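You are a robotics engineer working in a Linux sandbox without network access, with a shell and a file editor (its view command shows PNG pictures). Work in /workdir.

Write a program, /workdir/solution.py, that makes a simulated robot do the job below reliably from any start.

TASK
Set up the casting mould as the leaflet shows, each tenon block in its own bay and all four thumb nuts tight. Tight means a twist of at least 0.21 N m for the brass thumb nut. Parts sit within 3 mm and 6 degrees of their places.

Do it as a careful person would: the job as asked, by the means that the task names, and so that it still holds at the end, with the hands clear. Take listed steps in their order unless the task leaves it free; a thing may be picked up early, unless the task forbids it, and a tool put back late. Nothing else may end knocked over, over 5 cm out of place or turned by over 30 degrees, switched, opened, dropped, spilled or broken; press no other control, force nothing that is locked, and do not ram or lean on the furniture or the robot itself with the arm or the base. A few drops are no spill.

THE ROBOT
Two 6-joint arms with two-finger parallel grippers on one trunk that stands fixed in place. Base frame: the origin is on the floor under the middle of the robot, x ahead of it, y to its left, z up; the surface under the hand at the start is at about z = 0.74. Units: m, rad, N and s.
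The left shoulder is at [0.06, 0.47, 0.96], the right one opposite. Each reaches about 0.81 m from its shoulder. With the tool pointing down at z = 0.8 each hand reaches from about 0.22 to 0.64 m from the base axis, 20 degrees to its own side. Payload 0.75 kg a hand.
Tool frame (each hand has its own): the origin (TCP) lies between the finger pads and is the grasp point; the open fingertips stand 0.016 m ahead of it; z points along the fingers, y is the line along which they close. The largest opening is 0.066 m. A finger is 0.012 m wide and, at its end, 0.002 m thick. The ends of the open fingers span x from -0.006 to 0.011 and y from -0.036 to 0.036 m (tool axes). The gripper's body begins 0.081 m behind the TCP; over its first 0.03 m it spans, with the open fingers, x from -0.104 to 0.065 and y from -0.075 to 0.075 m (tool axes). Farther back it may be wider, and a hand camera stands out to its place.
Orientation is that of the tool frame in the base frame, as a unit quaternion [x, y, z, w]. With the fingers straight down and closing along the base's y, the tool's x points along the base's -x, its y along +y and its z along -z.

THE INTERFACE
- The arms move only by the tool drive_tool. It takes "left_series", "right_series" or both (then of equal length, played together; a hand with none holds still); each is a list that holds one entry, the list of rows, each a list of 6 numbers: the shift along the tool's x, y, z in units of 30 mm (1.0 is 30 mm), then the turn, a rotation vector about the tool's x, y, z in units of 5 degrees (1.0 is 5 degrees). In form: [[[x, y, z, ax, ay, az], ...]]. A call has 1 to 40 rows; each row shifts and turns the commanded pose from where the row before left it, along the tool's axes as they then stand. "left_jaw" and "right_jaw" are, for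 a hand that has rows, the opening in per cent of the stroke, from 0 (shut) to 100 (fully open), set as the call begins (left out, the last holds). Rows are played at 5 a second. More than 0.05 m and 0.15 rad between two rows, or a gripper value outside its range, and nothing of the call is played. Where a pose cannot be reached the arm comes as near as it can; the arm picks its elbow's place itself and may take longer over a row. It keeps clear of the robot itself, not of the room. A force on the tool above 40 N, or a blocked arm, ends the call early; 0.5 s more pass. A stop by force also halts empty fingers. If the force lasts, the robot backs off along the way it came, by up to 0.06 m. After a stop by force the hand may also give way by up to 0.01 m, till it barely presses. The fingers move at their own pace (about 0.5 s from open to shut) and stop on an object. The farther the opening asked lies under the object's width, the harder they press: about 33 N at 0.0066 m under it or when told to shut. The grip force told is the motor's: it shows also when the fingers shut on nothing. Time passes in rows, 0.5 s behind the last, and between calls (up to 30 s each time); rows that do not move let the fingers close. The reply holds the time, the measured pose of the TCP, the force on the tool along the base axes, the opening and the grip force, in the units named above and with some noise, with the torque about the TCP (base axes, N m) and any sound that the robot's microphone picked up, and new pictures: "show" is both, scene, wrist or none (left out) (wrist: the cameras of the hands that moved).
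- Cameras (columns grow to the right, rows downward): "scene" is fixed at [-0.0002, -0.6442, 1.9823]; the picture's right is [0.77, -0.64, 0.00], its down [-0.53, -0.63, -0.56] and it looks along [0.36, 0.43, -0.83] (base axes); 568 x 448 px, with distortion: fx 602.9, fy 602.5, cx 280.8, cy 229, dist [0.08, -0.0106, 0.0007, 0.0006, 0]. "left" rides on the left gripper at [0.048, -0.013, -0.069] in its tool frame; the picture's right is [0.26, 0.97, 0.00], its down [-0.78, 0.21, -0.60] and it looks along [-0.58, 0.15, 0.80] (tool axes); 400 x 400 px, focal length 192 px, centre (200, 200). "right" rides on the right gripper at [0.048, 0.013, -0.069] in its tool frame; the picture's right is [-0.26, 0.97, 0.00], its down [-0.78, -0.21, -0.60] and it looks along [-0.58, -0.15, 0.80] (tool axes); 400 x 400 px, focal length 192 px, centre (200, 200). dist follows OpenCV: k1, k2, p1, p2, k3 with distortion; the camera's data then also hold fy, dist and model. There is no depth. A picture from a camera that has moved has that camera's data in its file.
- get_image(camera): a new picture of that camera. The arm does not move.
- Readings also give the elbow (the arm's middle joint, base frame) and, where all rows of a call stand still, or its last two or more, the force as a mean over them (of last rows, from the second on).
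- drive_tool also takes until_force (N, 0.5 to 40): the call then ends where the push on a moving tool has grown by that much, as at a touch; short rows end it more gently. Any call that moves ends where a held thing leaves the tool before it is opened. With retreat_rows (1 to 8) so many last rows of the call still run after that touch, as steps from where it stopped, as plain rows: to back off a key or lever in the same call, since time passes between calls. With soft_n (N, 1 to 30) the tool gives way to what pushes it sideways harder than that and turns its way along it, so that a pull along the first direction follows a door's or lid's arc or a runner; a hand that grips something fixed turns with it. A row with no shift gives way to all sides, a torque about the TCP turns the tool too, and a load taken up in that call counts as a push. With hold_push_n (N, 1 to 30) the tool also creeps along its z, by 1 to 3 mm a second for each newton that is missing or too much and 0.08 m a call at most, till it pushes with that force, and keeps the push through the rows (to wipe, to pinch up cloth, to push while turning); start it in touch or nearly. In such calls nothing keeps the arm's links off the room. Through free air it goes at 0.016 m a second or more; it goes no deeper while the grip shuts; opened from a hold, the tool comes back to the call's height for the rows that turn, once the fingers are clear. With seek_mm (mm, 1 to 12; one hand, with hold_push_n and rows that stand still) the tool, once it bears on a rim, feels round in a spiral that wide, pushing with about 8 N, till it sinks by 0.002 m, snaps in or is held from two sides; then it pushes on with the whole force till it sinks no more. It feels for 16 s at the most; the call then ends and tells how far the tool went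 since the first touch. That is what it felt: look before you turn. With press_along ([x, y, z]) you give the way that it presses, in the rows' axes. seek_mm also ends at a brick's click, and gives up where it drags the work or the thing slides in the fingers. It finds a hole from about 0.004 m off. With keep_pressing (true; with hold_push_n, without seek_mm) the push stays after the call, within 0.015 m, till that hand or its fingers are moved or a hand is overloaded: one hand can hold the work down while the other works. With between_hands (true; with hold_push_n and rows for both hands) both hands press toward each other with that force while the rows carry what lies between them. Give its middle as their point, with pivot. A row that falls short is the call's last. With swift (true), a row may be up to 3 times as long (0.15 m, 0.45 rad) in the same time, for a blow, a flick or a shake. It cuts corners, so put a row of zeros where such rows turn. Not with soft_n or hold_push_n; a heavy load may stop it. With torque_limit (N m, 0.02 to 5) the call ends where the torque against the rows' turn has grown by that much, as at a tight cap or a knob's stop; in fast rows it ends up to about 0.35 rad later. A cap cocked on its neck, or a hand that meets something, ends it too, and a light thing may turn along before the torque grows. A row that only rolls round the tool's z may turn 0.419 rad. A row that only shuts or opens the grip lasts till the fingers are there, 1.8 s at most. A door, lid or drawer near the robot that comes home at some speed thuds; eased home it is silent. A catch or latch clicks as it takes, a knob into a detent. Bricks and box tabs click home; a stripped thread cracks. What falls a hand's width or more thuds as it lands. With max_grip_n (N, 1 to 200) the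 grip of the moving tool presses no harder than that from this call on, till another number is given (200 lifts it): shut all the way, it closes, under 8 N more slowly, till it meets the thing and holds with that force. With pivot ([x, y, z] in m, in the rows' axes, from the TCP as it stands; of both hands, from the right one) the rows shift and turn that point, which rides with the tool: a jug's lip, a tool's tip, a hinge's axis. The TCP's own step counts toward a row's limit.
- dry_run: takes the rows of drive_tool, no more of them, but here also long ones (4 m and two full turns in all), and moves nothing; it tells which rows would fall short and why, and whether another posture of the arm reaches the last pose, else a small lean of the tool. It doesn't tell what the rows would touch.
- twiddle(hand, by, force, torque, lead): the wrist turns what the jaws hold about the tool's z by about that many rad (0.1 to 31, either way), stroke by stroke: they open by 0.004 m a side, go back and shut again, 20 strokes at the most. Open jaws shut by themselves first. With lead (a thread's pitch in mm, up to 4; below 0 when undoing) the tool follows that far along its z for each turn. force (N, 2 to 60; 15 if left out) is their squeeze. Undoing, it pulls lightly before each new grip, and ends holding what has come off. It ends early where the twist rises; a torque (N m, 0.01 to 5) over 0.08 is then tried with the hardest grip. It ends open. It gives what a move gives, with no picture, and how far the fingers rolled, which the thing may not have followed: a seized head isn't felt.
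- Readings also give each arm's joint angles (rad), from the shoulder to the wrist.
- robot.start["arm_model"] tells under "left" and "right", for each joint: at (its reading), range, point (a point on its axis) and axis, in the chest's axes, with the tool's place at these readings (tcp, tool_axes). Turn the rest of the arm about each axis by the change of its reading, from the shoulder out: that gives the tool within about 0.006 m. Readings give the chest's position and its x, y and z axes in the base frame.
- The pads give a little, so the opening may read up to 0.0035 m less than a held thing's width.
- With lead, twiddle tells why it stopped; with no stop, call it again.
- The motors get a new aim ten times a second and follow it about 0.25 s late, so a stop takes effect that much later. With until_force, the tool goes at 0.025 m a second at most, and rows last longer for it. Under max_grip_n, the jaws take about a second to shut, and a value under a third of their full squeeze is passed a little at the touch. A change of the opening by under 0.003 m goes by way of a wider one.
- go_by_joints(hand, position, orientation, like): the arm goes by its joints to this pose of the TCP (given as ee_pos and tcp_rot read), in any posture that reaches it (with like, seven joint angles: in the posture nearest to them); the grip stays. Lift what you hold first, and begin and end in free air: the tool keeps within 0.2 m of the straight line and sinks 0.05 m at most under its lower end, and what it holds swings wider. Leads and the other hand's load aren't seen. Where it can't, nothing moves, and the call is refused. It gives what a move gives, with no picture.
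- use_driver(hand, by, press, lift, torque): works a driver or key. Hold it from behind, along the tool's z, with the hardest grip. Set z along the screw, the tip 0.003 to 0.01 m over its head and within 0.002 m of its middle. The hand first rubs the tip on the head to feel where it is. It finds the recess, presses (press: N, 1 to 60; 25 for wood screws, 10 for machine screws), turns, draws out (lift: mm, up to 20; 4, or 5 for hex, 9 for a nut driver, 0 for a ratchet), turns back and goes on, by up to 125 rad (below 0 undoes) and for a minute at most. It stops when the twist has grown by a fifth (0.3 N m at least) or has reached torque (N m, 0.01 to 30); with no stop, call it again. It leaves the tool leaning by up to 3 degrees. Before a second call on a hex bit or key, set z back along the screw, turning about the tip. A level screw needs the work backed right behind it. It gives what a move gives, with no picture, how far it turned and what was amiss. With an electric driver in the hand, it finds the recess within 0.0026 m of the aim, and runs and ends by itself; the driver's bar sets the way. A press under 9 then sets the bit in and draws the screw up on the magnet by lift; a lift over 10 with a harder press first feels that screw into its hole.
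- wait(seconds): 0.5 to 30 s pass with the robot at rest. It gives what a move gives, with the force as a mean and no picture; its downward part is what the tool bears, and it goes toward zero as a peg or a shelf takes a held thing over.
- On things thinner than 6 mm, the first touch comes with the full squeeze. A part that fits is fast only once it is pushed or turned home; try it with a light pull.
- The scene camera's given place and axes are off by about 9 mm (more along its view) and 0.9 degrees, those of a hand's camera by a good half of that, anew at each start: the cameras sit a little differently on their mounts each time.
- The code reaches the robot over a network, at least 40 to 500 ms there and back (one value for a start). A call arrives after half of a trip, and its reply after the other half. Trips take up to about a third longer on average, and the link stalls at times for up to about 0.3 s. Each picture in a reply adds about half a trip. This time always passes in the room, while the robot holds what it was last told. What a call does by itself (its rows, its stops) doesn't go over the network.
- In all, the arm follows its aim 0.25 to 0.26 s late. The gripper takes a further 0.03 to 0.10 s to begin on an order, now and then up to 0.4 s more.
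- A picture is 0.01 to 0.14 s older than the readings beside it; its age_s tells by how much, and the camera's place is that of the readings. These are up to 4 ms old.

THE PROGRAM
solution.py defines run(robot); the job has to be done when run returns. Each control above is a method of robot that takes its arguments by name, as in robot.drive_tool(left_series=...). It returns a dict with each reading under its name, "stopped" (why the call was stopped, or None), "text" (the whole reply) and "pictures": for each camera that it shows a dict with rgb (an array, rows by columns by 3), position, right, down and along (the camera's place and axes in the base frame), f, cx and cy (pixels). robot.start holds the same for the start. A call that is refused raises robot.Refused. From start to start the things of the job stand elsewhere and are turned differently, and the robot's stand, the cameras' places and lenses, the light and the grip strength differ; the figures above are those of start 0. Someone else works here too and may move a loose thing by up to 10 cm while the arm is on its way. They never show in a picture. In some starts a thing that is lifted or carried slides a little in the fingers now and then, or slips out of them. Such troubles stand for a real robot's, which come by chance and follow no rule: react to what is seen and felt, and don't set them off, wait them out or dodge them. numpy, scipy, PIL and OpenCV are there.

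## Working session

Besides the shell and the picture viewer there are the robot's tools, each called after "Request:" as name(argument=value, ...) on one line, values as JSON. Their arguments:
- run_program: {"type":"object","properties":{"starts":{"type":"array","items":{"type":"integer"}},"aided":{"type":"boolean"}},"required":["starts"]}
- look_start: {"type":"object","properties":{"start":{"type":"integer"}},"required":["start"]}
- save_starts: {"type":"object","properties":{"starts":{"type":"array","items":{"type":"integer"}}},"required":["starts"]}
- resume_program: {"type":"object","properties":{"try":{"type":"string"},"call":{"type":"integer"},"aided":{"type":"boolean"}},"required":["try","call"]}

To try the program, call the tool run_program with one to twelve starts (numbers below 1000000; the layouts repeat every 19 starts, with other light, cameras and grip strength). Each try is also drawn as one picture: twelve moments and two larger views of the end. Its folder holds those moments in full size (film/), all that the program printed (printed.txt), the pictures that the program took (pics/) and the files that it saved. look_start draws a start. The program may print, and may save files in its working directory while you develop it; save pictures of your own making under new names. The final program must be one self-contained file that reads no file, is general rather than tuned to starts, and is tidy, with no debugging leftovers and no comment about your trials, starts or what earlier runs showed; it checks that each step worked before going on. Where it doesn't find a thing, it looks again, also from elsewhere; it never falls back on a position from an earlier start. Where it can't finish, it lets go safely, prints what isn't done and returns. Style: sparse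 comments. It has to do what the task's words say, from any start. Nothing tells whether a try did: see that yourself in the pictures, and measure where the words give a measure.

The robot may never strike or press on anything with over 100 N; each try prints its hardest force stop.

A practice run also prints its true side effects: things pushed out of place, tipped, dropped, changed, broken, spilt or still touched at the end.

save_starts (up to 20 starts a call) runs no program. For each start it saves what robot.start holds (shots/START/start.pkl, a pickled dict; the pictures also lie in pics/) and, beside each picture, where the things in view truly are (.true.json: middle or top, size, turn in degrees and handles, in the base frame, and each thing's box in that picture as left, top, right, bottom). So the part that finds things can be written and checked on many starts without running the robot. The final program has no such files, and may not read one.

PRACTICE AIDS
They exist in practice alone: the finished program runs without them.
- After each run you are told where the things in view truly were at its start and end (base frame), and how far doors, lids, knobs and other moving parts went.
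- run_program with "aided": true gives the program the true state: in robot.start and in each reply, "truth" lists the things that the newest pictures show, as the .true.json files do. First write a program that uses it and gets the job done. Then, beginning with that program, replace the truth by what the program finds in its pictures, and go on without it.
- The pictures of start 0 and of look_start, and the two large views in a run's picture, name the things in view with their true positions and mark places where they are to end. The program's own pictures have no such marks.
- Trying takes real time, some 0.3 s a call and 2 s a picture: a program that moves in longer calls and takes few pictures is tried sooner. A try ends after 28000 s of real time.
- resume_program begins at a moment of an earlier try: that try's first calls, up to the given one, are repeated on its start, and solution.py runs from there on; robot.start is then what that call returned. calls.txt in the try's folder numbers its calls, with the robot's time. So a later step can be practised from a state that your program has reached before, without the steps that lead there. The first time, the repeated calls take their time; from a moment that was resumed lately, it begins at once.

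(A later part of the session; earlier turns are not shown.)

```bash
cd /workdir && cat src/g_plan.py tmp/z_log.py tmp/t2.py
```

```text
# ---------------------------------------------------------------- planning

ROOM = Body(Shape().span((0, 1000), (640, 800), (700, 1400), 'none'))
HANDS = {}
FOREARM_POINTS = np.array(list(itertools.product((-35, 35), (-35, 35), range(0, 301, 50)))) * MM


def hand_at(T, opening):
    key = int(round(opening))
    if key not in HANDS:
        HANDS[key] = hand_points(key)
    return apply(T, HANDS[key])


def leaning(heading, tilt, roll=0.0):
    return rot_z(heading) @ rot_y(-tilt) @ DOWN @ rot_z(roll)


def room_at(arm, q, opening, scene, most=0.03):
    """Clearance of the hand and its load in a posture."""
    T = arm.tool(q)
    points = np.vstack([hand_at(T, opening), apply(arm.links(q)[1], FOREARM_POINTS)])
    if arm.held:
        points = np.vstack([points, apply(T @ arm.grip, np.vstack([arm.held.kind.rim, arm.held.kind.skin]))])
    return clearance(points, scene + [ROOM], most)


def route(arm, start, end, opening, scene, margin=0.025):
    """Postures that lead from one to another clear of everything, or None."""
    ends = [room_at(arm, q, opening, scene) for q in (start, end)]
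    places = [arm.tool(q)[:3, 3] for q in (start, end)]

    def is_clear(a, b):
        for q in ramp(a, b, 0.018):
            away = [norm(arm.tool(q)[:3, 3] - place) for place in places]
            wanted = min(margin, *(room - 3 * MM + 0.15 * d for room, d in zip(ends, away)))
            if room_at(arm, q, opening, scene, wanted + MM) < wanted:
                return False
        return True

    def drawn_in(q, share):
        return np.r_[q[0], q[1:3] + share * (PARKED[1:3] + [0.2, 0.3] - q[1:3]), q[3:]]

    def raised(q, angle):
        return q - [0, angle, 0, 0, 0, 0]

    middle = (start + end) / 2
    ways = [[]] + [[raised(middle, a)] for a in (0.08, 0.2)]
    ways += [[raised(start, a), raised(end, a)] for a in (0.1, 0.2)]
    for share, a in itertools.product((0.25, 0.5, 1.0), (0.0, 0.15)):
        ways += [[drawn_in(raised(q, a), share) for q in vias] for vias in ([middle], [start, end])]
        ways += [[raised(start, 0.15), drawn_in(start, share), drawn_in(end, share), raised(end, 0.15)]] * (a > 0)
    for vias in ways:
        stations = [start] + vias + [end]
        if all(is_clear(a, b) for a, b in zip(stations, stations[1:])):
            return stations[1:]
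    return None


def in_sight(arm, q, sights, scene):
    """The share of some points that the hand's camera would see from a posture."""
    camera = arm.camera(q)[0]
    local = apply(inv(camera), sights)
    framed = (np.abs(local[:, 0]) < 0.8 * local[:, 2]) & (np.abs(local[:, 1] + 0.4 * local[:, 2]) < 0.48 * local[:, 2])
    return np.mean(framed & (cast(scene, camera[:3, 3], sights - camera[:3, 3])[0] > 1 - 0.012 / local[:, 2]))


def viewpoint(arm, sights, distances, scene, swing=0.0, tilt=10 * DEG, rolls=(0.0,)):
    """A posture from which the hand's camera sees some points above the fingertips, or None."""
    target, camera = np.mean(sights, 0), nudged(arm.mount, arm.errors[12:])
    toward = target - arm.base[:3, 3]
    swings, tilts, rolls, distances = np.array(list(itertools.product(
        np.arange(-90, 91, 15) * DEG, np.arange(-30, 61, 10) * DEG, rolls, distances))).T
    R = np.array([leaning(np.arctan2(toward[1], toward[0]) + a, b, c) for a, b, c in zip(swings, tilts, rolls)])
    spots = apply(camera, distances[:, None] * unit(np.array([0, -0.3, 1])))
    poses = poses_of(target - np.einsum('nij,nj->ni', R, spots), R)
    q = arm.solve(poses)
    cost = strain(q) + 2 * (swings - swing) ** 2 + 2 * (tilts - tilt) ** 2 + 0.3 * rolls ** 2 + 12 * (distances - distances.min())
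    best = (np.inf, None)
    for k in np.argsort(cost)[:250]:
        if cost[k] >= best[0]:
            break
        if room_at(arm, q[k], 66, scene) > 0.028:
            seen = in_sight(arm, q[k], sights, scene)
            if seen and cost[k] + 5 * (1 - seen) < best[0]:
                best = (cost[k] + 5 * (1 - seen), q[k])
    return best[1]


PINCH = np.array([2.5, 0, 12]) * MM
TIPS = np.array([(x, 0, 16) for x in (-2.3, 7.3)]) * MM
BULK = hand_points(10)[ConvexHull(hand_points(10)).vertices]
SKEWS = list(itertools.product((0, -7, 7), repeat=2))
HOVER = 0.045


class Grasps:
    """The ways to hold a kind of part: the tool's poses in the part's frame, the widths in mm, and costs."""

    def __init__(self, kind):
        rows = []
        for axis, along, across in self.pinches(kind):
            long, short = (k for k in range(3) if k != axis)
            closing, step = np.eye(3)[axis], 5 if kind.is_round else 10
            for sign, angle in itertools.product((1,) if kind.is_round else (1, -1), np.arange(0, 360, step) * DEG):
                ahead = rot(closing * angle) @ np.eye(3)[short]
                R = np.column_stack([np.cross(sign * closing, ahead), sign * closing, ahead])
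                for u, w in itertools.product(along, across):
                    point = (u * np.eye(3)[long] + w * np.eye(3)[short]) * MM
                    if kind is NUT or w * ahead[short] <= 0 and (kind not in BLOCKS or u * ahead[long] <= 0):
                        shallow = abs(w) * MM / kind.half[short]
                        cost = 0.35 * (u / (12 if kind in BLOCKS else 30)) ** 2 + 0.5 * shallow ** 2
                        rows.append((pose(point - R @ PINCH, R), 2 * kind.half[axis] / MM, cost))
        self.tools, self.widths, self.costs = (np.array(column) for column in zip(*rows))

    @staticmethod
    def pinches(kind):
        """For each axis that the fingers may close along: where they may pinch, along and across the part (mm)."""
        def both(*values):
            return sorted({sign * value for value in values for sign in (1, -1)})

        if kind in BLOCKS:
            return [(0, both(0, 7), both(0, 7)), (1, both(0, 10), both(0, 7)), (2, both(0, 10), both(0, 7))]
        return {END_WALL: [(1, both(0, 8, 39, 47, 54), both(8, 15))],
                BAY_WALL: [(1, both(0, 12, 24, 36, 46, 55, 63), both(7, 14))],
                BAR: [(1, both(0, 15, 30, 45, 60), both(0, 1.5, 3))],
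                WASHER: [(1, [0], both(0, 1.5, 3))],
                NUT: [(1, [0], [2, 4])]}[kind]


GRASPS = {kind: Grasps(kind) for kind in KINDS}


def spun(kind, T):
    return [T @ pose(R=rot_z(a * DEG)) for a in range(0, 360, 10 if kind.is_round else 360)]


def hand_room(T, opening, scene, most):
    """Clearance of the hand, where the bulk behind the fingers needs four times as much as they do."""
    points = hand_at(np.eye(4), opening)
    near = points[:, 2] > -0.035
    points = apply(T, points)
    room = clearance(points[near], scene, most)
    return min(room, clearance(points[~near], scene, 4 * most) / 4) if room > -3 * MM else room


class Site:
    """Poses that a part may have, and what it costs each arm to be there with each grasp."""

    def __init__(self, arms, kind, poses, surcharges, scene, gaps, rise, margin, tools=None, skews=SKEWS[:1]):
        self.kind, self.scene, self.gaps, self.margin, self.known = kind, scene + [ROOM], gaps, margin, {}
        self.widths = GRASPS[kind].widths
        self.tools = GRASPS[kind].tools if tools is None else tools
        twists = np.array([pose(PINCH) @ pose(R=rot(np.array([a, 0, b]) * DEG)) @ pose(-PINCH) for a, b in skews])
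        self.poses, self.twists = np.repeat(poses, len(skews), 0), np.tile(twists, (len(poses), 1, 1))
        surcharges = np.add.outer(surcharges * np.ones(len(poses)), 0.15 * norm(skews, axis=1)).ravel()
        self.cost = np.full((len(arms), len(self.poses), len(self.tools)), np.inf, np.float32)
        for k, (where, twist) in enumerate(zip(self.poses, self.twists)):
            T = where @ self.tools @ twist
            bottom = where[2, 3] - kind.depth(where[:3, :3])
            lean = np.arccos(-T[:, 2, 2].clip(-1, 1))
            fine = (lean < 66 * DEG) & ((T[:, 2, :3] @ TIPS.T).min(1) + T[:, 2, 3] > bottom)
            fine &= (T[:, 2, :3] @ BULK.T).min(1) + T[:, 2, 3] > TABLE_Z
            low, high = T[fine], T[fine] + pose(rise * UP) - np.eye(4)
            for a, arm in enumerate(arms):
                self.cost[a, k, fine] = (np.maximum(strain(arm.solve(low)), strain(arm.solve(high)))
                                         + 0.6 * lean[fine] ** 2 + surcharges[k])

    def tool(self, k, n):
        return self.poses[k] @ self.tools[n] @ self.twists[k]

    def allows(self, k, n, width=None):
        """The widest opening that leaves the hand room, or 0; then that grasp is struck off."""
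        if (k, n) not in self.known:
            T, width, scene = self.tool(k, n), width or self.widths[n], self.scene + [Body(self.kind.shape, self.poses[k])]
            margin = self.margin
            openings = [min(width + 2 * g, 66) for g in self.gaps] * int(hand_room(T, width, self.scene, margin) >= margin)
            self.known[k, n] = next((o for o in openings if hand_room(T, o, scene, margin) >= margin), 0)
            if not self.known[k, n]:
                self.cost[:, k, n] = np.inf
        return self.known[k, n]

    def best(self, a, n, width=None):
        """The cheapest pose that an arm can serve with a grasp, or None."""
        while np.isfinite(self.cost[a, :, n].min()):
            k = self.cost[a, :, n].argmin()
            if self.allows(k, n, width):
                return k
        return None


def seat_site(arms, seat, scene, margin, tools=None):
    """The poses in which a part may be let go: in its seat, or far enough in to slide the rest of the way."""
    kind, poses, surcharges = seat.kind, [], []
    ways = {BAY_WALL: [(0, 0), (6, 0), (14, 0), (24, 0), (31, 4), (31, -4), (34, 6), (34, -6), (36, 8), (36, -8)],
            BAR: [(0, 0), (3, 0), (8, 0)], WASHER: [(0, 0), (2, 0), (6, 0)]}
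    for drop, tilt in ways.get(kind, [(0, 0)]):
        middle = pose(((seat.entry + drop * MM) / 2 - kind.half[2]) * UP)
        T = seat.T @ middle @ pose(R=rot_x(tilt * DEG)) @ inv(middle) @ pose(drop * MM * UP)
        alike = [same for turn in kind.turns for same in spun(kind, T @ turn)]
        poses, surcharges = poses + alike, surcharges + [drop / 16 + abs(tilt) / 8] * len(alike)
    return Site(arms, kind, poses, np.array(surcharges), scene, (6, 4, 2.5), 0.03, margin, tools)


def staging_site(arms, kind, scene, margin, tools=None):
    """Free, level places where a part can be put down to be taken anew."""
    rests = [turn[:3, :3] for turn in kind.turns]
    if kind in BLOCKS:
        rests = [rot_x(a * DEG) for a in range(0, 360, 90)]
    elif kind is NUT:
        rests += [rot_y(np.pi / 2), rot_y(-np.pi / 2)]
    spots = [(x, y) for y in (-40, 40, -120, 120, -200, 200, -290, 290) for x in (-185, -225)]
    spots += [(x, y) for y in (-290, 250) for x in (-50, 40)]
    poses, used = [], []
    for spot in np.array(spots) * MM:
        level = level_under(np.r_[spot, 0.2], FURNITURE)
        if len(used) > 6 or any(norm(spot - other) < 0.06 for other in used):
            continue
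        for R in (rot_z(yaw * DEG) @ rest for yaw in range(0, 360, 30) for rest in rests):
            T = pose((*spot, level + kind.depth(R)), R)
            outline = apply(T, kind.rim)
            outline[:, 2] = level + 0.008
            if outline[:, 0].min() > -0.29 and clearance(outline, [body for body in scene if body is not TABLE], 0.02) > (
                    0.018 if level < -MM else 0.007) and clearance(outline, [b for b in scene if isinstance(b, Part)]) > 0.02:
                poses.append(T)
        used += [spot] * any(np.allclose(T[:2, 3], spot) for T in poses)
    surcharges = np.array([2.0 * (kind.is_round and abs(T[2, 2]) < 0.5) for T in poses])
    return Site(arms, kind, np.reshape(poses, (-1, 4, 4)), surcharges, scene, (8, 5), HOVER, margin, tools)


class Plan:
    """The first leg of a part's way to its seat: who takes it how, and where it is put down if not in its seat."""

    def __init__(self, cost, arm, tool, width, opening, direct=False, stop=None):
        self.cost, self.arm, self.tool, self.width, self.opening = cost, arm, tool, width, opening
        self.direct, self.stop = direct, stop


def direct_plan(arms, source, target, costs):
    total = source.cost.min(1) + 1.5 * target.cost.min(1) + costs
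    while np.isfinite(total.min()):
        a, n = np.unravel_index(total.argmin(), total.shape)
        k = source.best(a, n) if target.best(a, n) is not None else None
        cost = source.cost[a, :, n].min() + 1.5 * target.cost[a, :, n].min() + costs[n]
        if k is not None and cost <= total[a, n]:
            return Plan(cost, arms[a], source.tool(k, n), source.widths[n], source.allows(k, n), True)
        total[a, n] = cost if k is not None else np.inf
    return None


def staged_plan(arms, source, staging, target, costs, stops):
    """The cheapest way to the seat with so many stops on the table."""
    for site in (source, target):
        for a, n in np.argwhere(np.isfinite(site.cost.min(1))):
            site.best(a, n)
    while len(staging.poses):
        holding, resting = [1.5 * target.cost.min(1) + costs], []
        for _ in range(stops):
            resting.append((staging.cost + holding[-1][:, None]).min((0, 2)) + 2.0)
            holding.append((staging.cost + resting[-1][:, None]).min(1) + 0.5 * costs)
        total = source.cost.min(1) + holding.pop()
        if not np.isfinite(total.min()):
            break
        first = a, n = np.unravel_index(total.argmin(), total.shape)
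        visits = []
        while resting:
            k = (staging.cost[a, :, n] + resting.pop()).argmin()
            visits.append((k, n))
            a, n = np.unravel_index((staging.cost[:, k] + holding.pop()).argmin(), total.shape)
            visits.append((k, n))
        if all([staging.allows(*visit) for visit in visits]):
            (a, n), k = first, source.best(*first)
            return Plan(total.min(), arms[a], source.tool(k, n), source.widths[n], source.allows(k, n),
                        stop=staging.poses[visits[0][0]])
    return None


def awkward_plan(arms, part, scene):
    """A shallow or askew hold on a part that no regular grasp reaches, to carry it to a better place."""
    kind, plans = part.kind, []
    arm = min(arms, key=lambda arm: norm(arm.base[:3, 3] - part.T[:3, 3]))
    outward = part.T[:3, 3] - arm.base[:3, 3]
    pad = np.array([(x, 0, z) for x in np.linspace(-2, 7, 5) for z in (15.5, 13, 10, 7)]) * MM

    def hold(x, axis):
        R = rot_z(x[0]) @ rot_x(x[1]) @ leaning(0, x[2], np.pi * (x[6] > 0))
        closing = R[:, 1] @ part.T[:3, :3]
        normal = unit(closing * [1, 1, 0]) if kind.is_round else np.eye(3)[axis]
        T = pose(apply(part.T, x[3:6] - normal * (x[3:6] @ normal)) - R @ PINCH, R)
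        skew, width = np.arccos(min(abs(closing @ normal), 1)), 2 * kind.half[axis] / MM
        return T, skew, width, min(width + 9 + 40 * skew, 66)

    def merit(x, axis):
        T, skew, _, opening = hold(x, axis)
        q, inside = arm.solve(T), kind.half - np.abs(apply(inv(part.T) @ T, pad))
        if kind.is_round:
            inside[:, 0] = 7.5 * MM - norm(kind.half[:2] - inside[:, :2], axis=1)
        bite = inside[:, [0, 2] if kind.is_round else np.arange(3) != axis].min(1).max() / MM
        beyond = np.maximum(q - UPPER, LOWER - q) + 0.015
        flaws = 200 * beyond.clip(0).sum() + 2 * max(3.5 - bite, 0) + 30 * max(skew - 0.45, 0)
        value = 0.3 * min(bite, 6) - 3 * skew - 20 * norm(x[3:6]) - flaws
        if flaws > 8:
            return value - 8
        return value + min(hand_room(T, opening, scene + [ROOM, part], 2 * MM), hand_room(T, opening - 8, scene, 2 * MM)) / MM

    for axis in [1] if kind.is_round else [k for k in range(3) if kind.half[k] < 0.025 and abs(part.T[2, k]) < 0.7]:
        for _ in range(2):
            x, value = climb(lambda swarm: np.array([merit(x, axis) for x in swarm]),
                             (np.arctan2(outward[1], outward[0]), 0, 0.55, *(0.6 * kind.half * part.T[2, :3]), -0.7),
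                             np.array([0.7, 0.2, 0.25, *(0.45 * kind.half), 1]), 300, 8)
            T, _, width, opening = hold(x, axis)
            if value > -2 and np.isfinite(strain(arm.solve(T))):
                plans.append(Plan(20 - value, arm, T, width, opening))
    return min(plans, key=lambda plan: plan.cost, default=None)


def plan_for(arms, part, seat, scene, quick=False):
    """How to begin bringing a part to its seat, or None. A dear direct way is weighed against ways with stops."""
    kind, costs = part.kind, GRASPS[part.kind].costs
    for margin in (1.4 * MM, 0.6 * MM):
        source = Site(arms, kind, spun(kind, part.T), 0, scene, (9, 6, 4), HOVER, margin, skews=SKEWS)
        target = seat_site(arms, seat, scene, margin)
        plans = [direct_plan(arms, source, target, costs)]
        if quick:
            return plans[0]
        if plans[0] is None or plans[0].cost > 4:
            staging = staging_site(arms, kind, scene, margin)
            for stops in (1, 2, 3):
                if stops == 1 or not any(plans):
                    plans.append(staged_plan(arms, source, staging, target, costs, stops))
        if any(plans):
            return min(filter(None, plans), key=lambda plan: plan.cost)
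    return awkward_plan(arms, part, scene)


import pickle, time as _t, traceback, functools
np.set_printoptions(suppress=True,linewidth=200,precision=2)
class Tap:
    """dev only: logs every call"""
    def __init__(s,r): s.r=r;s.start=r.start;s.Refused=r.Refused;s.log=[];s.tag='';s.time=0
    def __getattr__(s,n):
        def f(**k):
            o=getattr(s.r,n)(**k);s.time=o.get('time') or s.time
            c=dict(o)
            if o.get('pictures'): c['pictures']={m:{**{a:b for a,b in p.items() if a!='rgb'},'png':cv2.imencode('.png',p['rgb'])[1]} for m,p in o['pictures'].items()}
            s.log.append((n,k,c,s.tag,[(a.aim.copy(),a.errors.copy()) for a in s.__dict__.get('arms',[])]));return o
        return f
    def save(s,**extra): pickle.dump(dict(log=s.log,start=s.start,**extra),open('log.pkl','wb'))
def pack(v): return dict(png=cv2.imencode('.png',v.rgb.astype(np.uint8))[1],T=v.T,focus=v.focus,centre=v.centre,dist=v.dist,q=getattr(v,'q',None),opening=getattr(v,'opening',None),hand=[h.T for h in v.hand],other=getattr(v,'other',None))
TR=[];LOOKS=[];G={}
def note(*a): TR.append('%d t%.0f '%(len(G['R'].log),G['R'].time)+' '.join(str(x) for x in a))
def mm(x,n=1): return (np.asarray(x)*1e3).round(n).tolist()
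def gp(A,B): g=gap(A,B);return '%s%s'%(mm(g[:3]),(g[3:]/DEG).round(1).tolist())
def hook(cls,name,before=None,after=None):
    f=getattr(cls,name)
    def g(s,*a,**k):
        if before: before(s,*a,**k)
        r=f(s,*a,**k)
        if after: after(s,r,*a,**k)
        return r
    setattr(cls,name,g)
def _look(job,V,*arms):
    arm=arms[0];h=arm.held;n=len(LOOKS)
    for v,a in zip(V,arms):
        v.other=job.other(a).opening;H=[b.held for b in job.arms if b.held]
        LOOKS.append(dict(call=len(G['R'].log),view=pack(v),arm=a.name,leaflet=LEAFLET.T,parts=[(KINDS.index(p.kind),p.T,p.seat is not None) for p in job.world.parts],held=(KINDS.index(H[0].kind),H[0].T) if H else None,tool=a.tool(),grip=a.grip))
    dr=[norm(a.tool()[:3,3]-(inv(a.drift)@a.tool())[:3,3]) for a in arms]
    note(' look#%d'%n,'cam',np.round(G['cam'][-len(arms):],2).tolist(),'drift',mm(dr),*(('held%.2f'%h.fit,gp(G.get('grip',arm.grip),arm.grip),'at',mm(h.T[:3,3]),'w%.1f'%arm.opening) if h else ()))
hook(Job,'look',lambda j,a,*b:G.update(grip=a.grip),_look)
hook(Arm,'place_view',after=lambda s,r,*a:G.setdefault('cam',[]).append(r[1]))
hook(Arm,'miss',after=lambda s,r,*a:G.setdefault('m',[]).append(float(round(r*1e3,1))))
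hook(Arm,'land',lambda s,*a,**k:G.update(m=[]),lambda s,r,*a,**k:note(' land',G['m']))
def _desc(s,r,T,way=None,beyond=0,jaw=None):
    if beyond and s.held: note('  peck',gp(T@s.grip,s.tool()@s.grip))
hook(Arm,'descend',after=_desc)
hook(Job,'slide_in',lambda s,arm,seat,*a:note('  sunk',mm(s.sunk(arm,seat))),lambda s,r,arm,seat,*a:r and note('  in',mm(s.sunk(arm,seat))))
hook(Job,'follow_slots',after=lambda s,r,seat,v:note('  slots',mm(seat.T[:2,3]),'%.2f'%(yaw_of(seat.T)/DEG-90),[gp(e.T,e.part.T) for e in s.steps[1]]))
hook(Job,'check_seat',after=lambda s,r,seat,*a:note(' SEATED' if seat.part else ' NOT SEATED','fit%.2f off%.1f'%(r[0],r[1]*1e3)))
hook(Job,'watch',after=lambda s,r,arm,sights,p:note(' watch',len(r),mm(r[-1].camera(r[-1].q)[0][:3,3],0)))
hook(Job,'fill',lambda s,seat:snap(s,str(seat)))
def _choose(j,r,seat):
    p,part=r;note('plan',seat.kind.name,mm(part.T[:3,3],0),'tilt%.0f'%(tilt_of(part.T)/DEG),p.arm.name,'c%.1f'%p.cost,'lean%.0f'%np.degrees(np.arccos(-p.tool[2,2])),mm(apply(inv(part.T)@p.tool,PINCH),0),'direct' if p.direct else 'stop')
hook(Job,'choose',after=_choose)
hook(World,'confirm',lambda s,p,v:G.update(T=p.T),lambda s,r,p,v:note(' confirm',r,'fit%.2f'%p.fit,gp(G['T'],p.kind.nearest(p.T,G['T']))))
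hook(Job,'take',after=lambda s,r,plan,part:note(' taken',gp(inv(plan.tool)@G['pT'],plan.arm.grip)),before=lambda s,plan,part:G.update(pT=part.T))
hook(Job,'insert',lambda s,arm,seat:note('insert',seat))
hook(Job,'put_down',lambda s,*a:note('put down'))
_T0=Trouble.__init__
def _tr(s,*a): _T0(s,*a);note('TROUBLE',*a)
Trouble.__init__=_tr
SNAPS={};RESUME=None
def pk(p): return dict(kind=KINDS.index(p.kind),**{k:v for k,v in p.__dict__.items() if k not in('kind','shape','views','seat')})
def snap(job,name=''):
    seats=[s for st in job.steps for s in st];P=job.world.parts
    SNAPS[len(G['R'].log)]=pickle.dumps(dict(name=name,leaflet=LEAFLET.T,room=ROOM.T,parts=[pk(p) for p in P],seats=[({k:v for k,v in s.__dict__.items() if k not in('kind','part')},P.index(s.part) if s.part in P else None) for s in seats],
        arms=[{**{k:v for k,v in a.__dict__.items() if k not in('robot','held','reply','other','view')},'held':a.held and pk(a.held)} for a in job.arms],start={k:v for k,v in G['R'].start.items() if k!='pictures'},cams={n:{**p,'rgb':np.zeros((2,2,3),np.uint8)} for n,p in G['R'].start['pictures'].items()}))
    note('SNAP',name)
def up(d):
    p=Part(KINDS[d['kind']],d['T']);p.__dict__.update({k:v for k,v in d.items() if k!='kind'});return p
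def unsnap(job,S):
    LEAFLET.T,ROOM.T=S['leaflet'],S['room'];job.world.parts=P=[up(d) for d in S['parts']]
    for s,(d,k) in zip([s for st in job.steps for s in st],S['seats']):
        s.__dict__.update({a:b for a,b in d.items() if a not in('entry',)})
        if k is not None: s.part=P[k];P[k].seat=s
    for a,d in zip(job.arms,S['arms']): a.__dict__.update(d);a.held=d['held'] and up(d['held'])
def session(robot,body):
    R=Tap(robot);G['R']=R
    if RESUME:
        S=pickle.loads(RESUME);R.start={**S['start'],'pictures':S['cams']}
    job=Job(R);R.arms=job.arms;t=_t.process_time()
    if RESUME: unsnap(job,S)
    try: body(job)
    except Exception as e: note(traceback.format_exc()[-900:]);print('EXC',repr(e))
    print('seated',sum(s.part is not None for st in job.steps for s in st),'troubles',sum('TROUBLE' in l for l in TR),'cpu %.0f'%(_t.process_time()-t))
    R.save(looks=LOOKS,views=[pack(v) for v in G.get('V',[])]);open('trace.txt','w').write('\n'.join(TR)+'\n');pickle.dump(SNAPS,open('snaps.pkl','wb'))
hook(Job,'survey',after=lambda j,V:(G.update(V=V),note('survey',[len(a.fixes) for a in j.arms],[len(j.world.loose(k)) for k in KINDS])))
def body(job):
    if not RESUME: job.survey()
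    for step in job.steps[:5]:
        for seat in step: job.fill(seat)
    snap(job,'nuts')
def run(robot): session(robot,body)
```

```bash
cd /workdir && sed -n 1,60p src/h_job.py && cat src/d_parts.py
```

```text
# ---------------------------------------------------------------- the job

# Targets of the first looks, for the left hand: x, y and distance in mm; swing, tilt and roll in degrees.
SURVEY = [(-180, 300, 300, 0, 0, 0), (0, 400, 300, 0, 10, -30), (200, 320, 300, 0, 20, 0), (20, 200, 270, -30, 10, 20),
          (40, 20, 270, 10, 35, 0), (0, 20, 300, -30, 20, -35), (-30, 30, 260, 30, 10, 40), (-170, 20, 300, 20, 0, 0),
          (-190, 170, 300, 0, 0, 0)]
PECK = 4.5 * MM


def about_pinch(cov, grip):
    """Covariance of a held part's nudge, given that of one about the point where it is pinched."""
    J = np.eye(6)
    J[:3, 3:] = np.cross(np.eye(3), grip[:3, 3] - PINCH).T
    return J @ cov @ J.T


def squared_up(kind, grip):
    """Where a part lies in the hand once the closing fingers have centred and aligned it."""
    across = grip[1, :3]
    normal = unit(across * [1, 1, 0]) if kind.is_round else np.sign(across) * (np.abs(across) == np.abs(across).max())
    axis = np.cross(grip[:3, :3] @ normal, [0, 1, 0])
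    grip = pose(PINCH, rot(unit(axis) * np.arcsin(min(norm(axis), 1)))) @ pose(-PINCH) @ grip
    grip[1, 3] = 0
    return grip


class Job:
    def __init__(self, robot):
        self.robot, self.world, self.steps = robot, World(), leaflet_steps()
        self.arms = [Arm(robot, name) for name in ('left', 'right')]

    # ------------------------------------------------ moving and looking

    def other(self, arm):
        return self.arms[arm is self.arms[0]]

    def loads(self, *arms):
        return [Body(arm.held.shape, arm.tool() @ arm.grip) for arm in arms if arm.held]

    def travel(self, arm, end, jaw=None):
        """Go to a posture. The other arm makes way if it is near the route, or near what lies below its end."""
        other, low = self.other(arm), arm.solve(shifted(arm.tool(end), -0.07 * UP))
        if min(room_at(arm, q, 66, other.bodies()) for q in (end, low)) > 0.025 and self.move(arm, end, jaw):
            return
        parked = self.move(other, PARKED) or self.move(arm, PARKED) and self.move(other, PARKED)
        if not (parked and self.move(arm, end, jaw)):
            raise Trouble(f'no clear way for the {arm.name} arm')

    def move(self, arm, end, jaw=None):
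        """Go to a posture if there is a clear way. Gives whether there was."""
        if arm.adrift:
            arm.anchor(arm.q - lag(arm.q, -1))
        if np.allclose(arm.wanted, end):
            return True
        other = self.other(arm)
        stations = route(arm, arm.q, end, max(arm.opening, jaw or 0), self.world.scene() + other.bodies() + self.loads(other))
        if stations is None:
            return False
        stations = [arm.wanted] + stations
# ---------------------------------------------------------------- the mould and its parts
# The working frame has its origin on the tray under the middle of the base plate, with the plate's axes.

TABLE_Z, TRAY_HEIGHT = -12 * MM, 0.752
PLATE_TOP, RECESS_FLOOR, WALL_TOP, STUD_TOP = 22, 18, 64, 100
STUDS = [(x, y) for x in (96, -96) for y in (42, -42)]
SLOTS = (69, 23, -23, -69)
RACK_Y, BAY_RACK, END_RACK, BAR_RACK = 255, (-98, -53, -8, 37), (86, 133), (-149, -205)
LEAFLET_LEAN = rot_y(30 * DEG)


def furniture():
    plate = Shape().span((-112, 112), (-108, 108), (0, PLATE_TOP), 'plate')
    for y in (-83, 83):
        plate.recess((0, y), PLATE_TOP, (167.2, 17.2))
    for x in (-46, 0, 46):
        plate.recess((x, 47), PLATE_TOP, (34, 47))
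    studs = [Shape().cylinder(xy, (PLATE_TOP, PLATE_TOP + 4), 15.5, 'steel', 0.4)
             .cylinder(xy, (PLATE_TOP, 76), 7.4, 'shank', 1, (0, 1))
             .cylinder(xy, (76, STUD_TOP - 0.5), 7.4, 'steel', 1, (0, 1)) for xy in STUDS]
    tray = Shape().span((-125, 165.3), (-380, 380), (-12, 0), 'tray')
    tray.span((156.7, 165.3), (-380, 380), (0, 20.2), 'tray')
    clips, rails = Shape(), Shape()
    for x, thickness in [(x, 10) for x in BAY_RACK] + [(x, 16) for x in END_RACK]:
        for side, along in itertools.product((-1, 1), (-55, 55)):
            clips.box((x + side * (thickness / 2 + 3.5), RACK_Y + along, 5), (5, 16, 10), 'tray', 0)
    for x in (-45, 75):
        rails.span((x - 6, x + 6), (-222, -132), (0, 10), 'tray', 0)
    leaflet = Shape().box(LEAFLET_LEAN @ [1, 0, 149], (2, 421, 298), 'paper', 1, LEAFLET_LEAN)
    leaflet.box(LEAFLET_LEAN @ [22, 0, 160], (40, 410, 240), 'paper', 0, LEAFLET_LEAN)
    leaflet.span((5, 190), (-210, 210), (-5, -1), 'paper', 0)
    table = Shape().span((-420, 400), (-740, 600), (-60, -12), 'table', 0)
    return [Body(shape) for shape in [table, tray, plate, leaflet, clips, rails] + studs]


FURNITURE = furniture()
TABLE, TRAY, PLATE, LEAFLET, CLIPS, RAILS, *STUD_BODIES = FURNITURE
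LEAFLET.T = pose((0.2, 0, -7 * MM))
LANDMARKS = [TRAY, PLATE] + STUD_BODIES


class Kind:
    """A sort of part. Its x is the long side and its z points up in the mould; sizes are in mm.

    `turns` leave it looking the same, `rests` are the other ways in which it can lie, and a round part has a
    `profile` of radius and height, from the top down."""

    def __init__(self, name, count, hue, size, shape, turns, rests, profile=None):
        self.name, self.count, self.hue, self.shape, self.is_round = name, count, hue, shape, profile is not None
        self.half = np.array(size) * MM / 2
        self.quarter = np.sort(self.half)[1:].prod()
        self.turns, self.rests = [pose(R=R) for R in turns], [np.eye(3)] + rests
        if self.is_round:
            profile = np.array(profile) * MM
            self.skin, self.normals, self.areas = self.round_skin(profile)
            self.rim = np.array([(r * np.cos(a), r * np.sin(a), z) for a in np.arange(0, 360, 15) * DEG for r, z in profile])
        else:
            self.skin, self.normals, self.areas = self.box_skin()
            self.rim = self.half * np.vstack([np.linspace(CORNERS[i], CORNERS[j], 3 + 20 * (i ^ j == 4))
                                              for i, j in BOX_EDGES])

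    def box_skin(self):
        counts = np.round(self.half / (3 * MM)).astype(int).clip(3, 14)
        ticks = [(np.arange(n) + 0.5) / n * 2 - 1 for n in counts]
        rows = []
        for axis, side in itertools.product(range(3), (-1, 1)):
            grid = list(itertools.product(*[[side] if k == axis else ticks[k] for k in range(3)]))
            area = 4 * self.half.prod() / self.half[axis] / len(grid)
            rows += [(self.half * g, side * np.eye(3)[axis], area) for g in grid]
        return [np.array(column) for column in zip(*rows)]

    @staticmethod
    def round_skin(profile):
        line, rows = np.vstack([(0, profile[0, 1]), profile, (0, profile[-1, 1])]), []
        for start, step in zip(line, np.diff(line, axis=0)):
            for share, a in itertools.product((0.3, 0.8) if step[0] > 0 else (0.22, 0.72), np.arange(16) * np.pi / 8):
                (r, z), out, (dr, dz) = start + share * step, np.array([np.cos(a), np.sin(a), 0]), unit(step)
                rows.append((r * out + z * UP, dr * UP - dz * out, np.pi * r * norm(step) / 16))
        return [np.array(column) for column in zip(*rows)]

    def upright(self, T):
        """The equivalent pose whose z points most nearly up."""
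        return max((T @ turn for turn in self.turns), key=lambda U: U[2, 2] + 1e-6 * np.trace(U[:3, :3].T @ T[:3, :3]))

    def nearest(self, T, to):
        """The equivalent pose that is turned least from another."""
        T = max((T @ turn for turn in self.turns), key=lambda U: (U[:3, :3] * to[:3, :3]).sum(0)[2 * self.is_round:].sum())
        if self.is_round:
            between = T[:3, :3].T @ to[:3, :3]
            T = T @ pose(R=rot_z(np.arctan2(between[1, 0] - between[0, 1], between[0, 0] + between[1, 1])))
        return T

    def depth(self, R):
        """How far the part reaches below its middle."""
        return -(R[..., 2, :] @ self.rim.T).min(-1)


def kinds():
    flips, side = [np.eye(3), rot_x(np.pi), rot_y(np.pi), rot_z(np.pi)], rot_x(np.pi / 2)
    blocks = [Kind(f'{colour} tenon block', 1, colour, (45, 32, 32), Shape().box((0, 0, 0), (45, 32, 32), colour),
                   flips, [rot_y(np.pi / 2)]) for colour in ('red', 'green', 'blue')]
    end = Shape().span((-83, 83), (-8, 1.6), (-23, 23), 'yellow')
    cuts = [83] + [x + side * 5.5 for x in SLOTS for side in (1, -1)] + [-83]
    for ends in zip(cuts[::2], cuts[1::2]):
        end.span(ends, (1.6, 8), (-23, 23), 'yellow')
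    bar = Shape().box((0, 0, 0), (220, 24, 12), 'alu').hole((96, 0), (-6, 6), 8.8).hole((-96, 0), (-6, 6), 8.8)
    washer = Shape().cylinder((0, 0), (-4.5, 4.5), 22, 'red').hole((0, 0), (-4.5, 4.5), 9)
    nut = Shape().cylinder((0, 0), (-2, 8), 30, 'brass').cylinder((0, 0), (-8, -2), 15, 'brass').hole((0, 0), (-8, 8), 8.5)
    return blocks + [
        Kind('end wall', 2, 'gold', (166, 16, 46), end, flips[::2], [side, side.T]),
        Kind('bay wall', 4, 'pale', (161, 10, 42), Shape().box((0, 0, 0), (161, 10, 42), 'white'), flips, [side]),
        Kind('clamp bar', 2, 'pale', (220, 24, 12), bar, flips, [side]),
        Kind('washer', 4, 'red', (22, 22, 9), washer, flips[:2], [side], [(11, 4.5), (11, -4.5)]),
        Kind('thumb nut', 4, 'gold', (30, 30, 16), nut, flips[:1], [side, flips[1], rot_x(39 * DEG)],
             [(15, 8), (15, -2), (7.5, -8)])]


KINDS = kinds()
*BLOCKS, END_WALL, BAY_WALL, BAR, WASHER, NUT = KINDS


class Part(Body):
    def __init__(self, kind, T):
        super().__init__(kind.shape, T)
        self.kind, self.views, self.fit, self.racked, self.seat = kind, [], 0.0, False, None


def placed(x, y, z, yaw=0):
    return pose(np.array([x, y, z]) * MM, rot_z(yaw * DEG))


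class Seat:
    """A part's place in the mould. `entry` is how far above it the part first meets its hole, slot or stud."""

    def __init__(self, kind, T, entry):
        self.kind, self.T, self.entry, self.part = kind, T, entry * MM, None

    def __str__(self):
        return '{} at ({:.0f}, {:.0f}) mm on the plate'.format(self.kind.name, *self.T[:2, 3] / MM)


def leaflet_steps():
    sunk = PLATE_TOP - RECESS_FLOOR
    return [
        [Seat(kind, placed(x, 47, RECESS_FLOOR + 16, 90), sunk) for kind, x in zip(BLOCKS[::-1], (46, 0, -46))],
        [Seat(END_WALL, placed(0, y, RECESS_FLOOR + 23, yaw), sunk) for y, yaw in ((-83, 0), (83, 180))],
        [Seat(BAY_WALL, placed(x, 0, PLATE_TOP + 21, 90), WALL_TOP - PLATE_TOP) for x in SLOTS],
        [Seat(BAR, placed(0, y, WALL_TOP + 6), STUD_TOP - WALL_TOP) for y in (42, -42)],
        [Seat(WASHER, placed(x, y, WALL_TOP + 16.5), STUD_TOP - WALL_TOP - 12) for x, y in STUDS],
        [Seat(NUT, placed(x, y, WALL_TOP + 29), STUD_TOP - WALL_TOP - 21) for x, y in STUDS]]


RACKED = ([(BAY_WALL, placed(x, RACK_Y, 21, 90)) for x in BAY_RACK]
          + [(END_WALL, placed(x, RACK_Y, 23, 90)) for x in END_RACK]
          + [(BAR, placed(15, y, 16)) for y in BAR_RACK])


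# The hand behind its fingers: rail, camera, camera housing and wrist, each with its spans in x, y, z and a pitch (mm).
HAND_BOXES = (((-20, 25), (-76, 76), (-111, -81), 11), ((25, 66), (-24, 24), (-91, -69), 7),
              ((-106, -55), (-30, 30), (-150, -97), 17), ((-55, 36), (-36, 36), (-240, -111), 24))
LINK = Shape().span((-50, 50), (-50, 50), (-40, 340), 'black', 0)


def finger_sections(opening):
    """Cross-sections of the finger on the +y side, from its tip back: z, half width, inner y, outer y (mm)."""
    return np.array([(16, 4.8, 0, 2), (-26, 16, 2, 21), (-48, 28, 4, 26), (-81, 22, 6, 26)]) + [0, 0, opening / 2, opening / 2]


def hand_points(opening):
    """Points all over the hand, in the tool frame, for an opening in mm."""
    sections, points = finger_sections(opening), []
    for z in np.r_[16:-10:-2.5, -10:-82:-6]:
        half, inner, outer = (np.interp(-z, -sections[:, 0], column) for column in sections.T[1:])
        across = np.linspace(-half, half, 5)
        ring = [(x, y) for x in across for y in (inner, outer)] + [(x, (inner + outer) / 2) for x in (-half, half)]
        points += [(2.5 + x, side * y, z) for x, y in ring for side in (-1, 1)]
    for x, y, z, pitch in HAND_BOXES:
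        ticks = [np.linspace(*ends, int((ends[1] - ends[0]) / pitch) + 2) for ends in (x, y, z)]
        points += [p for p in itertools.product(*ticks) if p[0] in x or p[1] in y or p[2] in z]
    return np.array(points) * MM


def fingers(opening):
    """The fingers as they hide things from the hand's camera."""
    shape, sections = Shape(), finger_sections(opening)
    for side, k in itertools.product((-1, 1), range(3)):
        shape.hull([(2.5 + x, side * y, z) for z, half, inner, outer in sections[k:k + 2]
                    for x in (-half, half) for y in (inner - 0.3, outer)], 'black')
    return shape
```

Request:
run_program(starts=[3,1,2,10,4,8])

```text
start 3: the program ran to its end; ended at 109 s after 60 calls; force stops 0; side effects: tenon blue is still touched; picture: runs/016_start3/film.png
truly, at the start (base frame, m): red tenon block middle [0.497, -0.4, 0.756], turned 165.0 degrees; green tenon block middle [0.31, -0.202, 0.756], turned -18.0 degrees; blue tenon block middle [0.349, -0.338, 0.762], turned 165.0 degrees; yellow end wall middle [0.581, 0.277, 0.775], turned -90.0 degrees; yellow end wall middle [0.628, 0.277, 0.775], turned -90.0 degrees; white bay wall middle [0.397, 0.277, 0.773], turned -90.0 degrees; white bay wall middle [0.442, 0.277, 0.773], turned -90.0 degrees; white bay wall middle [0.487, 0.277, 0.773], turned -90.0 degrees; white bay wall middle [0.532, 0.277, 0.773], turned -90.0 degrees; aluminium clamp bar middle [0.51, -0.127, 0.768], turned -90.0 degrees; aluminium clamp bar middle [0.51, -0.183, 0.768], turned -90.0 degrees; thick red washer middle [0.363, -0.153, 0.751], turned 21.0 degrees; thick red washer middle [0.412, -0.356, 0.756], turned -108.0 degrees; thick red washer middle [0.49,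 -0.325, 0.756], turned -70.0 degrees; thick red washer middle [0.337, -0.277, 0.744], turned -117.0 degrees; brass thumb nut middle [0.338, -0.055, 0.748], turned 172.0 degrees
truly, at the end (base frame, m): red tenon block middle [0.497, -0.4, 0.756], turned 165.0 degrees; green tenon block middle [0.31, -0.202, 0.756], turned -18.0 degrees; blue tenon block middle [0.542, 0.073, 0.81], turned -89.0 degrees; yellow end wall middle [0.581, 0.277, 0.775], turned -90.0 degrees; yellow end wall middle [0.628, 0.277, 0.775], turned -90.0 degrees; white bay wall middle [0.397, 0.277, 0.773], turned -90.0 degrees; white bay wall middle [0.442, 0.277, 0.773], turned -90.0 degrees; white bay wall middle [0.487, 0.277, 0.773], turned -90.0 degrees; white bay wall middle [0.532, 0.277, 0.773], turned -90.0 degrees; aluminium clamp bar middle [0.51, -0.127, 0.768], turned -90.0 degrees; aluminium clamp bar middle [0.51, -0.183, 0.768], turned -90.0 degrees; thick red washer middle [0.363, -0.153, 0.751], turned 21.0 degrees; thick red washer middle [0.412, -0.356, 0.756], turned -108.0 degrees; thick red washer middle [0.49, -0.325, 0.756], turned -70.0 degrees; thick red washer middle [0.337, -0.277, 0.744], turned -117.0 degrees; brass thumb nut middle [0.338, -0.055, 0.748], turned 172.0 degrees
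EXC Trouble('the blue tenon block cannot be put in as it is held')
seated 0 troubles 1 cpu 16

start 1: the program ran to its end; ended at 103 s after 55 calls; force stops 0; side effects: tenon blue is still touched; picture: runs/016_start1/film.png
truly, at the start (base frame, m): red tenon block middle [0.307, -0.15, 0.756], turned -5.0 degrees; green tenon block middle [0.391, -0.24, 0.768], turned 58.0 degrees; blue tenon block middle [0.521, -0.268, 0.768], turned -22.0 degrees; yellow end wall middle [0.581, 0.277, 0.775], turned -90.0 degrees; yellow end wall middle [0.628, 0.277, 0.775], turned -90.0 degrees; white bay wall middle [0.397, 0.277, 0.773], turned -90.0 degrees; white bay wall middle [0.442, 0.277, 0.773], turned -90.0 degrees; white bay wall middle [0.487, 0.277, 0.773], turned -90.0 degrees; white bay wall middle [0.532, 0.277, 0.773], turned -90.0 degrees; aluminium clamp bar middle [0.51, -0.127, 0.768], turned -90.0 degrees; aluminium clamp bar middle [0.51, -0.183, 0.768], turned -90.0 degrees; thick red washer middle [0.409, -0.327, 0.756], turned -58.0 degrees; thick red washer middle [0.497, -0.409, 0.744], turned 18.0 degrees; thick red washer middle [0.466, -0.333, 0.756], turned 65.0 degrees; thick red washer middle [0.425, -0.438, 0.744], turned -112.0 degrees; brass thumb nut middle [0.343, -0.377, 0.748], turned -104.0 degrees
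truly, at the end (base frame, m): red tenon block middle [0.307, -0.15, 0.756], turned -5.0 degrees; green tenon block middle [0.391, -0.24, 0.768], turned 58.0 degrees; blue tenon block middle [0.276, -0.096, 0.799], turned 30.0 degrees; yellow end wall middle [0.581, 0.277, 0.775], turned -90.0 degrees; yellow end wall middle [0.628, 0.277, 0.775], turned -90.0 degrees; white bay wall middle [0.397, 0.277, 0.773], turned -90.0 degrees; white bay wall middle [0.442, 0.277, 0.773], turned -90.0 degrees; white bay wall middle [0.487, 0.277, 0.773], turned -90.0 degrees; white bay wall middle [0.532, 0.277, 0.773], turned -90.0 degrees; aluminium clamp bar middle [0.51, -0.127, 0.768], turned -90.0 degrees; aluminium clamp bar middle [0.51, -0.183, 0.768], turned -90.0 degrees; thick red washer middle [0.409, -0.327, 0.756], turned -58.0 degrees; thick red washer middle [0.497, -0.409, 0.744], turned 18.0 degrees; thick red washer middle [0.466, -0.333, 0.756], turned 65.0 degrees; thick red washer middle [0.425, -0.438, 0.744], turned -112.0 degrees; brass thumb nut middle [0.343, -0.377, 0.748], turned -104.0 degrees
EXC Trouble('the blue tenon block cannot be put in as it is held')
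seated 0 troubles 1 cpu 15

start 2: the program ran to its end; ended at 120 s after 55 calls; force stops 0; side effects: none; picture: runs/016_start2/film.png
truly, at the start (base frame, m): red tenon block middle [0.401, -0.195, 0.768], turned 93.0 degrees; green tenon block middle [0.46, -0.172, 0.768], turned -60.0 degrees; blue tenon block middle [0.701, -0.173, 0.756], turned -110.0 degrees; yellow end wall middle [0.581, 0.377, 0.775], turned -90.0 degrees; yellow end wall middle [0.629, 0.462, 0.775], turned -91.0 degrees; white bay wall middle [0.397, 0.377, 0.773], turned -90.0 degrees; white bay wall middle [0.442, 0.377, 0.773], turned -90.0 degrees; white bay wall middle [0.487, 0.377, 0.773], turned -90.0 degrees; white bay wall middle [0.532, 0.377, 0.773], turned -90.0 degrees; aluminium clamp bar middle [0.51, -0.027, 0.768], turned -90.0 degrees; aluminium clamp bar middle [0.562, -0.277, 0.746], turned 88.0 degrees; thick red washer middle [0.327, -0.14, 0.744], turned 8.0 degrees; thick red washer middle [0.539, -0.065, 0.756], turned -102.0 degrees; thick red washer middle [0.417, -0.097, 0.756], turned -11.0 degrees; thick red washer middle [0.564, -0.188, 0.756], turned -40.0 degrees; brass thumb nut middle [0.359, -0.024, 0.751], turned 128.0 degrees
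truly, at the end (base frame, m): red tenon block middle [0.401, -0.195, 0.768], turned 93.0 degrees; green tenon block middle [0.46, -0.172, 0.768], turned -60.0 degrees; blue tenon block middle [0.263, 0.166, 0.756], turned 123.0 degrees; yellow end wall middle [0.581, 0.377, 0.775], turned -90.0 degrees; yellow end wall middle [0.629, 0.462, 0.775], turned -91.0 degrees; white bay wall middle [0.397, 0.377, 0.773], turned -90.0 degrees; white bay wall middle [0.442, 0.377, 0.773], turned -90.0 degrees; white bay wall middle [0.487, 0.377, 0.773], turned -90.0 degrees; white bay wall middle [0.532, 0.377, 0.773], turned -90.0 degrees; aluminium clamp bar middle [0.51, -0.027, 0.768], turned -90.0 degrees; aluminium clamp bar middle [0.562, -0.277, 0.746], turned 88.0 degrees; thick red washer middle [0.327, -0.14, 0.744], turned 8.0 degrees; thick red washer middle [0.539, -0.065, 0.756], turned -103.0 degrees; thick red washer middle [0.417, -0.097, 0.756], turned -11.0 degrees; thick red washer middle [0.564, -0.188, 0.756], turned -40.0 degrees; brass thumb nut middle [0.359, -0.024, 0.751], turned 128.0 degrees
EXC Trouble('the fingers did not get down round the blue tenon block')
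seated 0 troubles 1 cpu 43

start 10: the program ran to its end; ended at 64 s after 39 calls; force stops 0; side effects: none; picture: runs/016_start10/film.png
truly, at the start (base frame, m): red tenon block middle [0.719, -0.271, 0.756], turned -163.0 degrees; green tenon block middle [0.378, -0.359, 0.756], turned 37.0 degrees; blue tenon block middle [0.319, -0.12, 0.756], turned 165.0 degrees; yellow end wall middle [0.581, 0.327, 0.775], turned -90.0 degrees; yellow end wall middle [0.628, 0.327, 0.775], turned -90.0 degrees; white bay wall middle [0.397, 0.327, 0.773], turned -90.0 degrees; white bay wall middle [0.442, 0.327, 0.773], turned -90.0 degrees; white bay wall middle [0.487, 0.327, 0.773], turned -90.0 degrees; white bay wall middle [0.532, 0.327, 0.773], turned -90.0 degrees; aluminium clamp bar middle [0.51, -0.077, 0.768], turned -90.0 degrees; aluminium clamp bar middle [0.51, -0.133, 0.768], turned -90.0 degrees; thick red washer middle [0.608, -0.4, 0.744], turned -130.0 degrees; thick red washer middle [0.578, -0.211, 0.756], turned 169.0 degrees; thick red washer middle [0.298, -0.27, 0.744], turned 107.0 degrees; thick red washer middle [0.251, -0.007, 0.744], turned 161.0 degrees; brass thumb nut middle [0.588, -0.323, 0.755], turned -179.0 degrees
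truly, at the end (base frame, m): red tenon block middle [0.719, -0.271, 0.756], turned -163.0 degrees; green tenon block middle [0.378, -0.359, 0.756], turned 37.0 degrees; blue tenon block middle [0.319, -0.12, 0.756], turned 165.0 degrees; yellow end wall middle [0.581, 0.327, 0.775], turned -90.0 degrees; yellow end wall middle [0.628, 0.327, 0.775], turned -90.0 degrees; white bay wall middle [0.397, 0.327, 0.773], turned -90.0 degrees; white bay wall middle [0.442, 0.327, 0.773], turned -90.0 degrees; white bay wall middle [0.487, 0.327, 0.773], turned -90.0 degrees; white bay wall middle [0.532, 0.327, 0.773], turned -90.0 degrees; aluminium clamp bar middle [0.51, -0.077, 0.768], turned -90.0 degrees; aluminium clamp bar middle [0.51, -0.133, 0.768], turned -90.0 degrees; thick red washer middle [0.608, -0.4, 0.744], turned -130.0 degrees; thick red washer middle [0.578, -0.211, 0.756], turned 169.0 degrees; thick red washer middle [0.298, -0.27, 0.744], turned 107.0 degrees; thick red washer middle [0.251, -0.007, 0.744], turned 161.0 degrees; brass thumb nut middle [0.588, -0.323, 0.755], turned -179.0 degrees
EXC Trouble('the blue tenon block is not where it seemed to be')
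seated 0 troubles 1 cpu 11

start 4: the program ran to its end; ended at 154 s after 86 calls; force stops 0; side effects: tenon blue is still touched; tenon blue does not stay where it was left; picture: runs/016_start4/film.png
truly, at the start (base frame, m): red tenon block middle [0.35, -0.262, 0.756], turned 158.0 degrees; green tenon block middle [0.425, -0.238, 0.768], turned -82.0 degrees; blue tenon block middle [0.561, -0.252, 0.768], turned -113.0 degrees; yellow end wall middle [0.631, 0.277, 0.775], turned -90.0 degrees; yellow end wall middle [0.678, 0.277, 0.775], turned -90.0 degrees; white bay wall middle [0.447, 0.277, 0.773], turned -90.0 degrees; white bay wall middle [0.492, 0.277, 0.773], turned -90.0 degrees; white bay wall middle [0.537, 0.277, 0.773], turned -90.0 degrees; white bay wall middle [0.582, 0.277, 0.773], turned -90.0 degrees; aluminium clamp bar middle [0.56, -0.127, 0.768], turned -90.0 degrees; aluminium clamp bar middle [0.665, -0.415, 0.746], turned -85.0 degrees; thick red washer middle [0.411, -0.355, 0.75], turned -130.0 degrees; thick red washer middle [0.326, -0.162, 0.744], turned 98.0 degrees; thick red washer middle [0.534, -0.173, 0.756], turned -130.0 degrees; thick red washer middle [0.337, 0.018, 0.744], turned 109.0 degrees; brass thumb nut middle [0.734, -0.262, 0.748], turned -41.0 degrees
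truly, at the end (base frame, m): red tenon block middle [0.35, -0.262, 0.756], turned 158.0 degrees; green tenon block middle [0.425, -0.238, 0.768], turned -82.0 degrees; blue tenon block middle [0.592, 0.071, 0.791], turned -91.0 degrees; yellow end wall middle [0.631, 0.277, 0.775], turned -90.0 degrees; yellow end wall middle [0.678, 0.277, 0.775], turned -90.0 degrees; white bay wall middle [0.447, 0.277, 0.773], turned -90.0 degrees; white bay wall middle [0.492, 0.277, 0.773], turned -90.0 degrees; white bay wall middle [0.537, 0.277, 0.773], turned -90.0 degrees; white bay wall middle [0.582, 0.277, 0.773], turned -90.0 degrees; aluminium clamp bar middle [0.56, -0.127, 0.768], turned -90.0 degrees; aluminium clamp bar middle [0.665, -0.415, 0.746], turned -85.0 degrees; thick red washer middle [0.411, -0.355, 0.75], turned -129.0 degrees; thick red washer middle [0.326, -0.162, 0.744], turned 98.0 degrees; thick red washer middle [0.534, -0.173, 0.756], turned -130.0 degrees; thick red washer middle [0.337, 0.018, 0.744], turned 109.0 degrees; brass thumb nut middle [0.734, -0.262, 0.748], turned -41.0 degrees
EXC Trouble('the blue tenon block cannot be put in as it is held')
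seated 0 troubles 1 cpu 17

start 8: the program ran to its end; ended at 60 s after 31 calls; force stops 0; side effects: none; picture: runs/016_start8/film.png
truly, at the start (base frame, m): red tenon block middle [0.695, -0.321, 0.756], turned 145.0 degrees; green tenon block middle [0.581, -0.399, 0.756], turned -26.0 degrees; blue tenon block middle [0.336, -0.163, 0.756], turned 73.0 degrees; yellow end wall middle [0.581, 0.277, 0.775], turned -90.0 degrees; yellow end wall middle [0.628, 0.277, 0.775], turned -90.0 degrees; white bay wall middle [0.397, 0.277, 0.773], turned -90.0 degrees; white bay wall middle [0.442, 0.277, 0.773], turned -90.0 degrees; white bay wall middle [0.487, 0.277, 0.773], turned -90.0 degrees; white bay wall middle [0.532, 0.277, 0.773], turned -90.0 degrees; aluminium clamp bar middle [0.365, -0.242, 0.758], turned -91.0 degrees; aluminium clamp bar middle [0.51, -0.183, 0.768], turned -90.0 degrees; thick red washer middle [0.633, -0.442, 0.744], turned -23.0 degrees; thick red washer middle [0.463, -0.351, 0.756], turned 115.0 degrees; thick red washer middle [0.355, -0.304, 0.744], turned -109.0 degrees; thick red washer middle [0.331, -0.403, 0.744], turned -161.0 degrees; brass thumb nut middle [0.524, -0.395, 0.748], turned 117.0 degrees
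truly, at the end (base frame, m): red tenon block middle [0.695, -0.321, 0.756], turned 145.0 degrees; green tenon block middle [0.581, -0.399, 0.756], turned -26.0 degrees; blue tenon block middle [0.336, -0.163, 0.756], turned 73.0 degrees; yellow end wall middle [0.581, 0.277, 0.775], turned -90.0 degrees; yellow end wall middle [0.628, 0.277, 0.775], turned -90.0 degrees; white bay wall middle [0.397, 0.277, 0.773], turned -90.0 degrees; white bay wall middle [0.442, 0.277, 0.773], turned -90.0 degrees; white bay wall middle [0.487, 0.277, 0.773], turned -90.0 degrees; white bay wall middle [0.532, 0.277, 0.773], turned -90.0 degrees; aluminium clamp bar middle [0.365, -0.242, 0.758], turned -91.0 degrees; aluminium clamp bar middle [0.51, -0.183, 0.768], turned -90.0 degrees; thick red washer middle [0.633, -0.442, 0.744], turned -23.0 degrees; thick red washer middle [0.463, -0.351, 0.756], turned 115.0 degrees; thick red washer middle [0.355, -0.304, 0.744], turned -109.0 degrees; thick red washer middle [0.331, -0.403, 0.744], turned -161.0 degrees; brass thumb nut middle [0.524, -0.395, 0.748], turned 117.0 degrees
EXC Trouble('no blue tenon block is found within reach')
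seated 0 troubles 1 cpu 12
```

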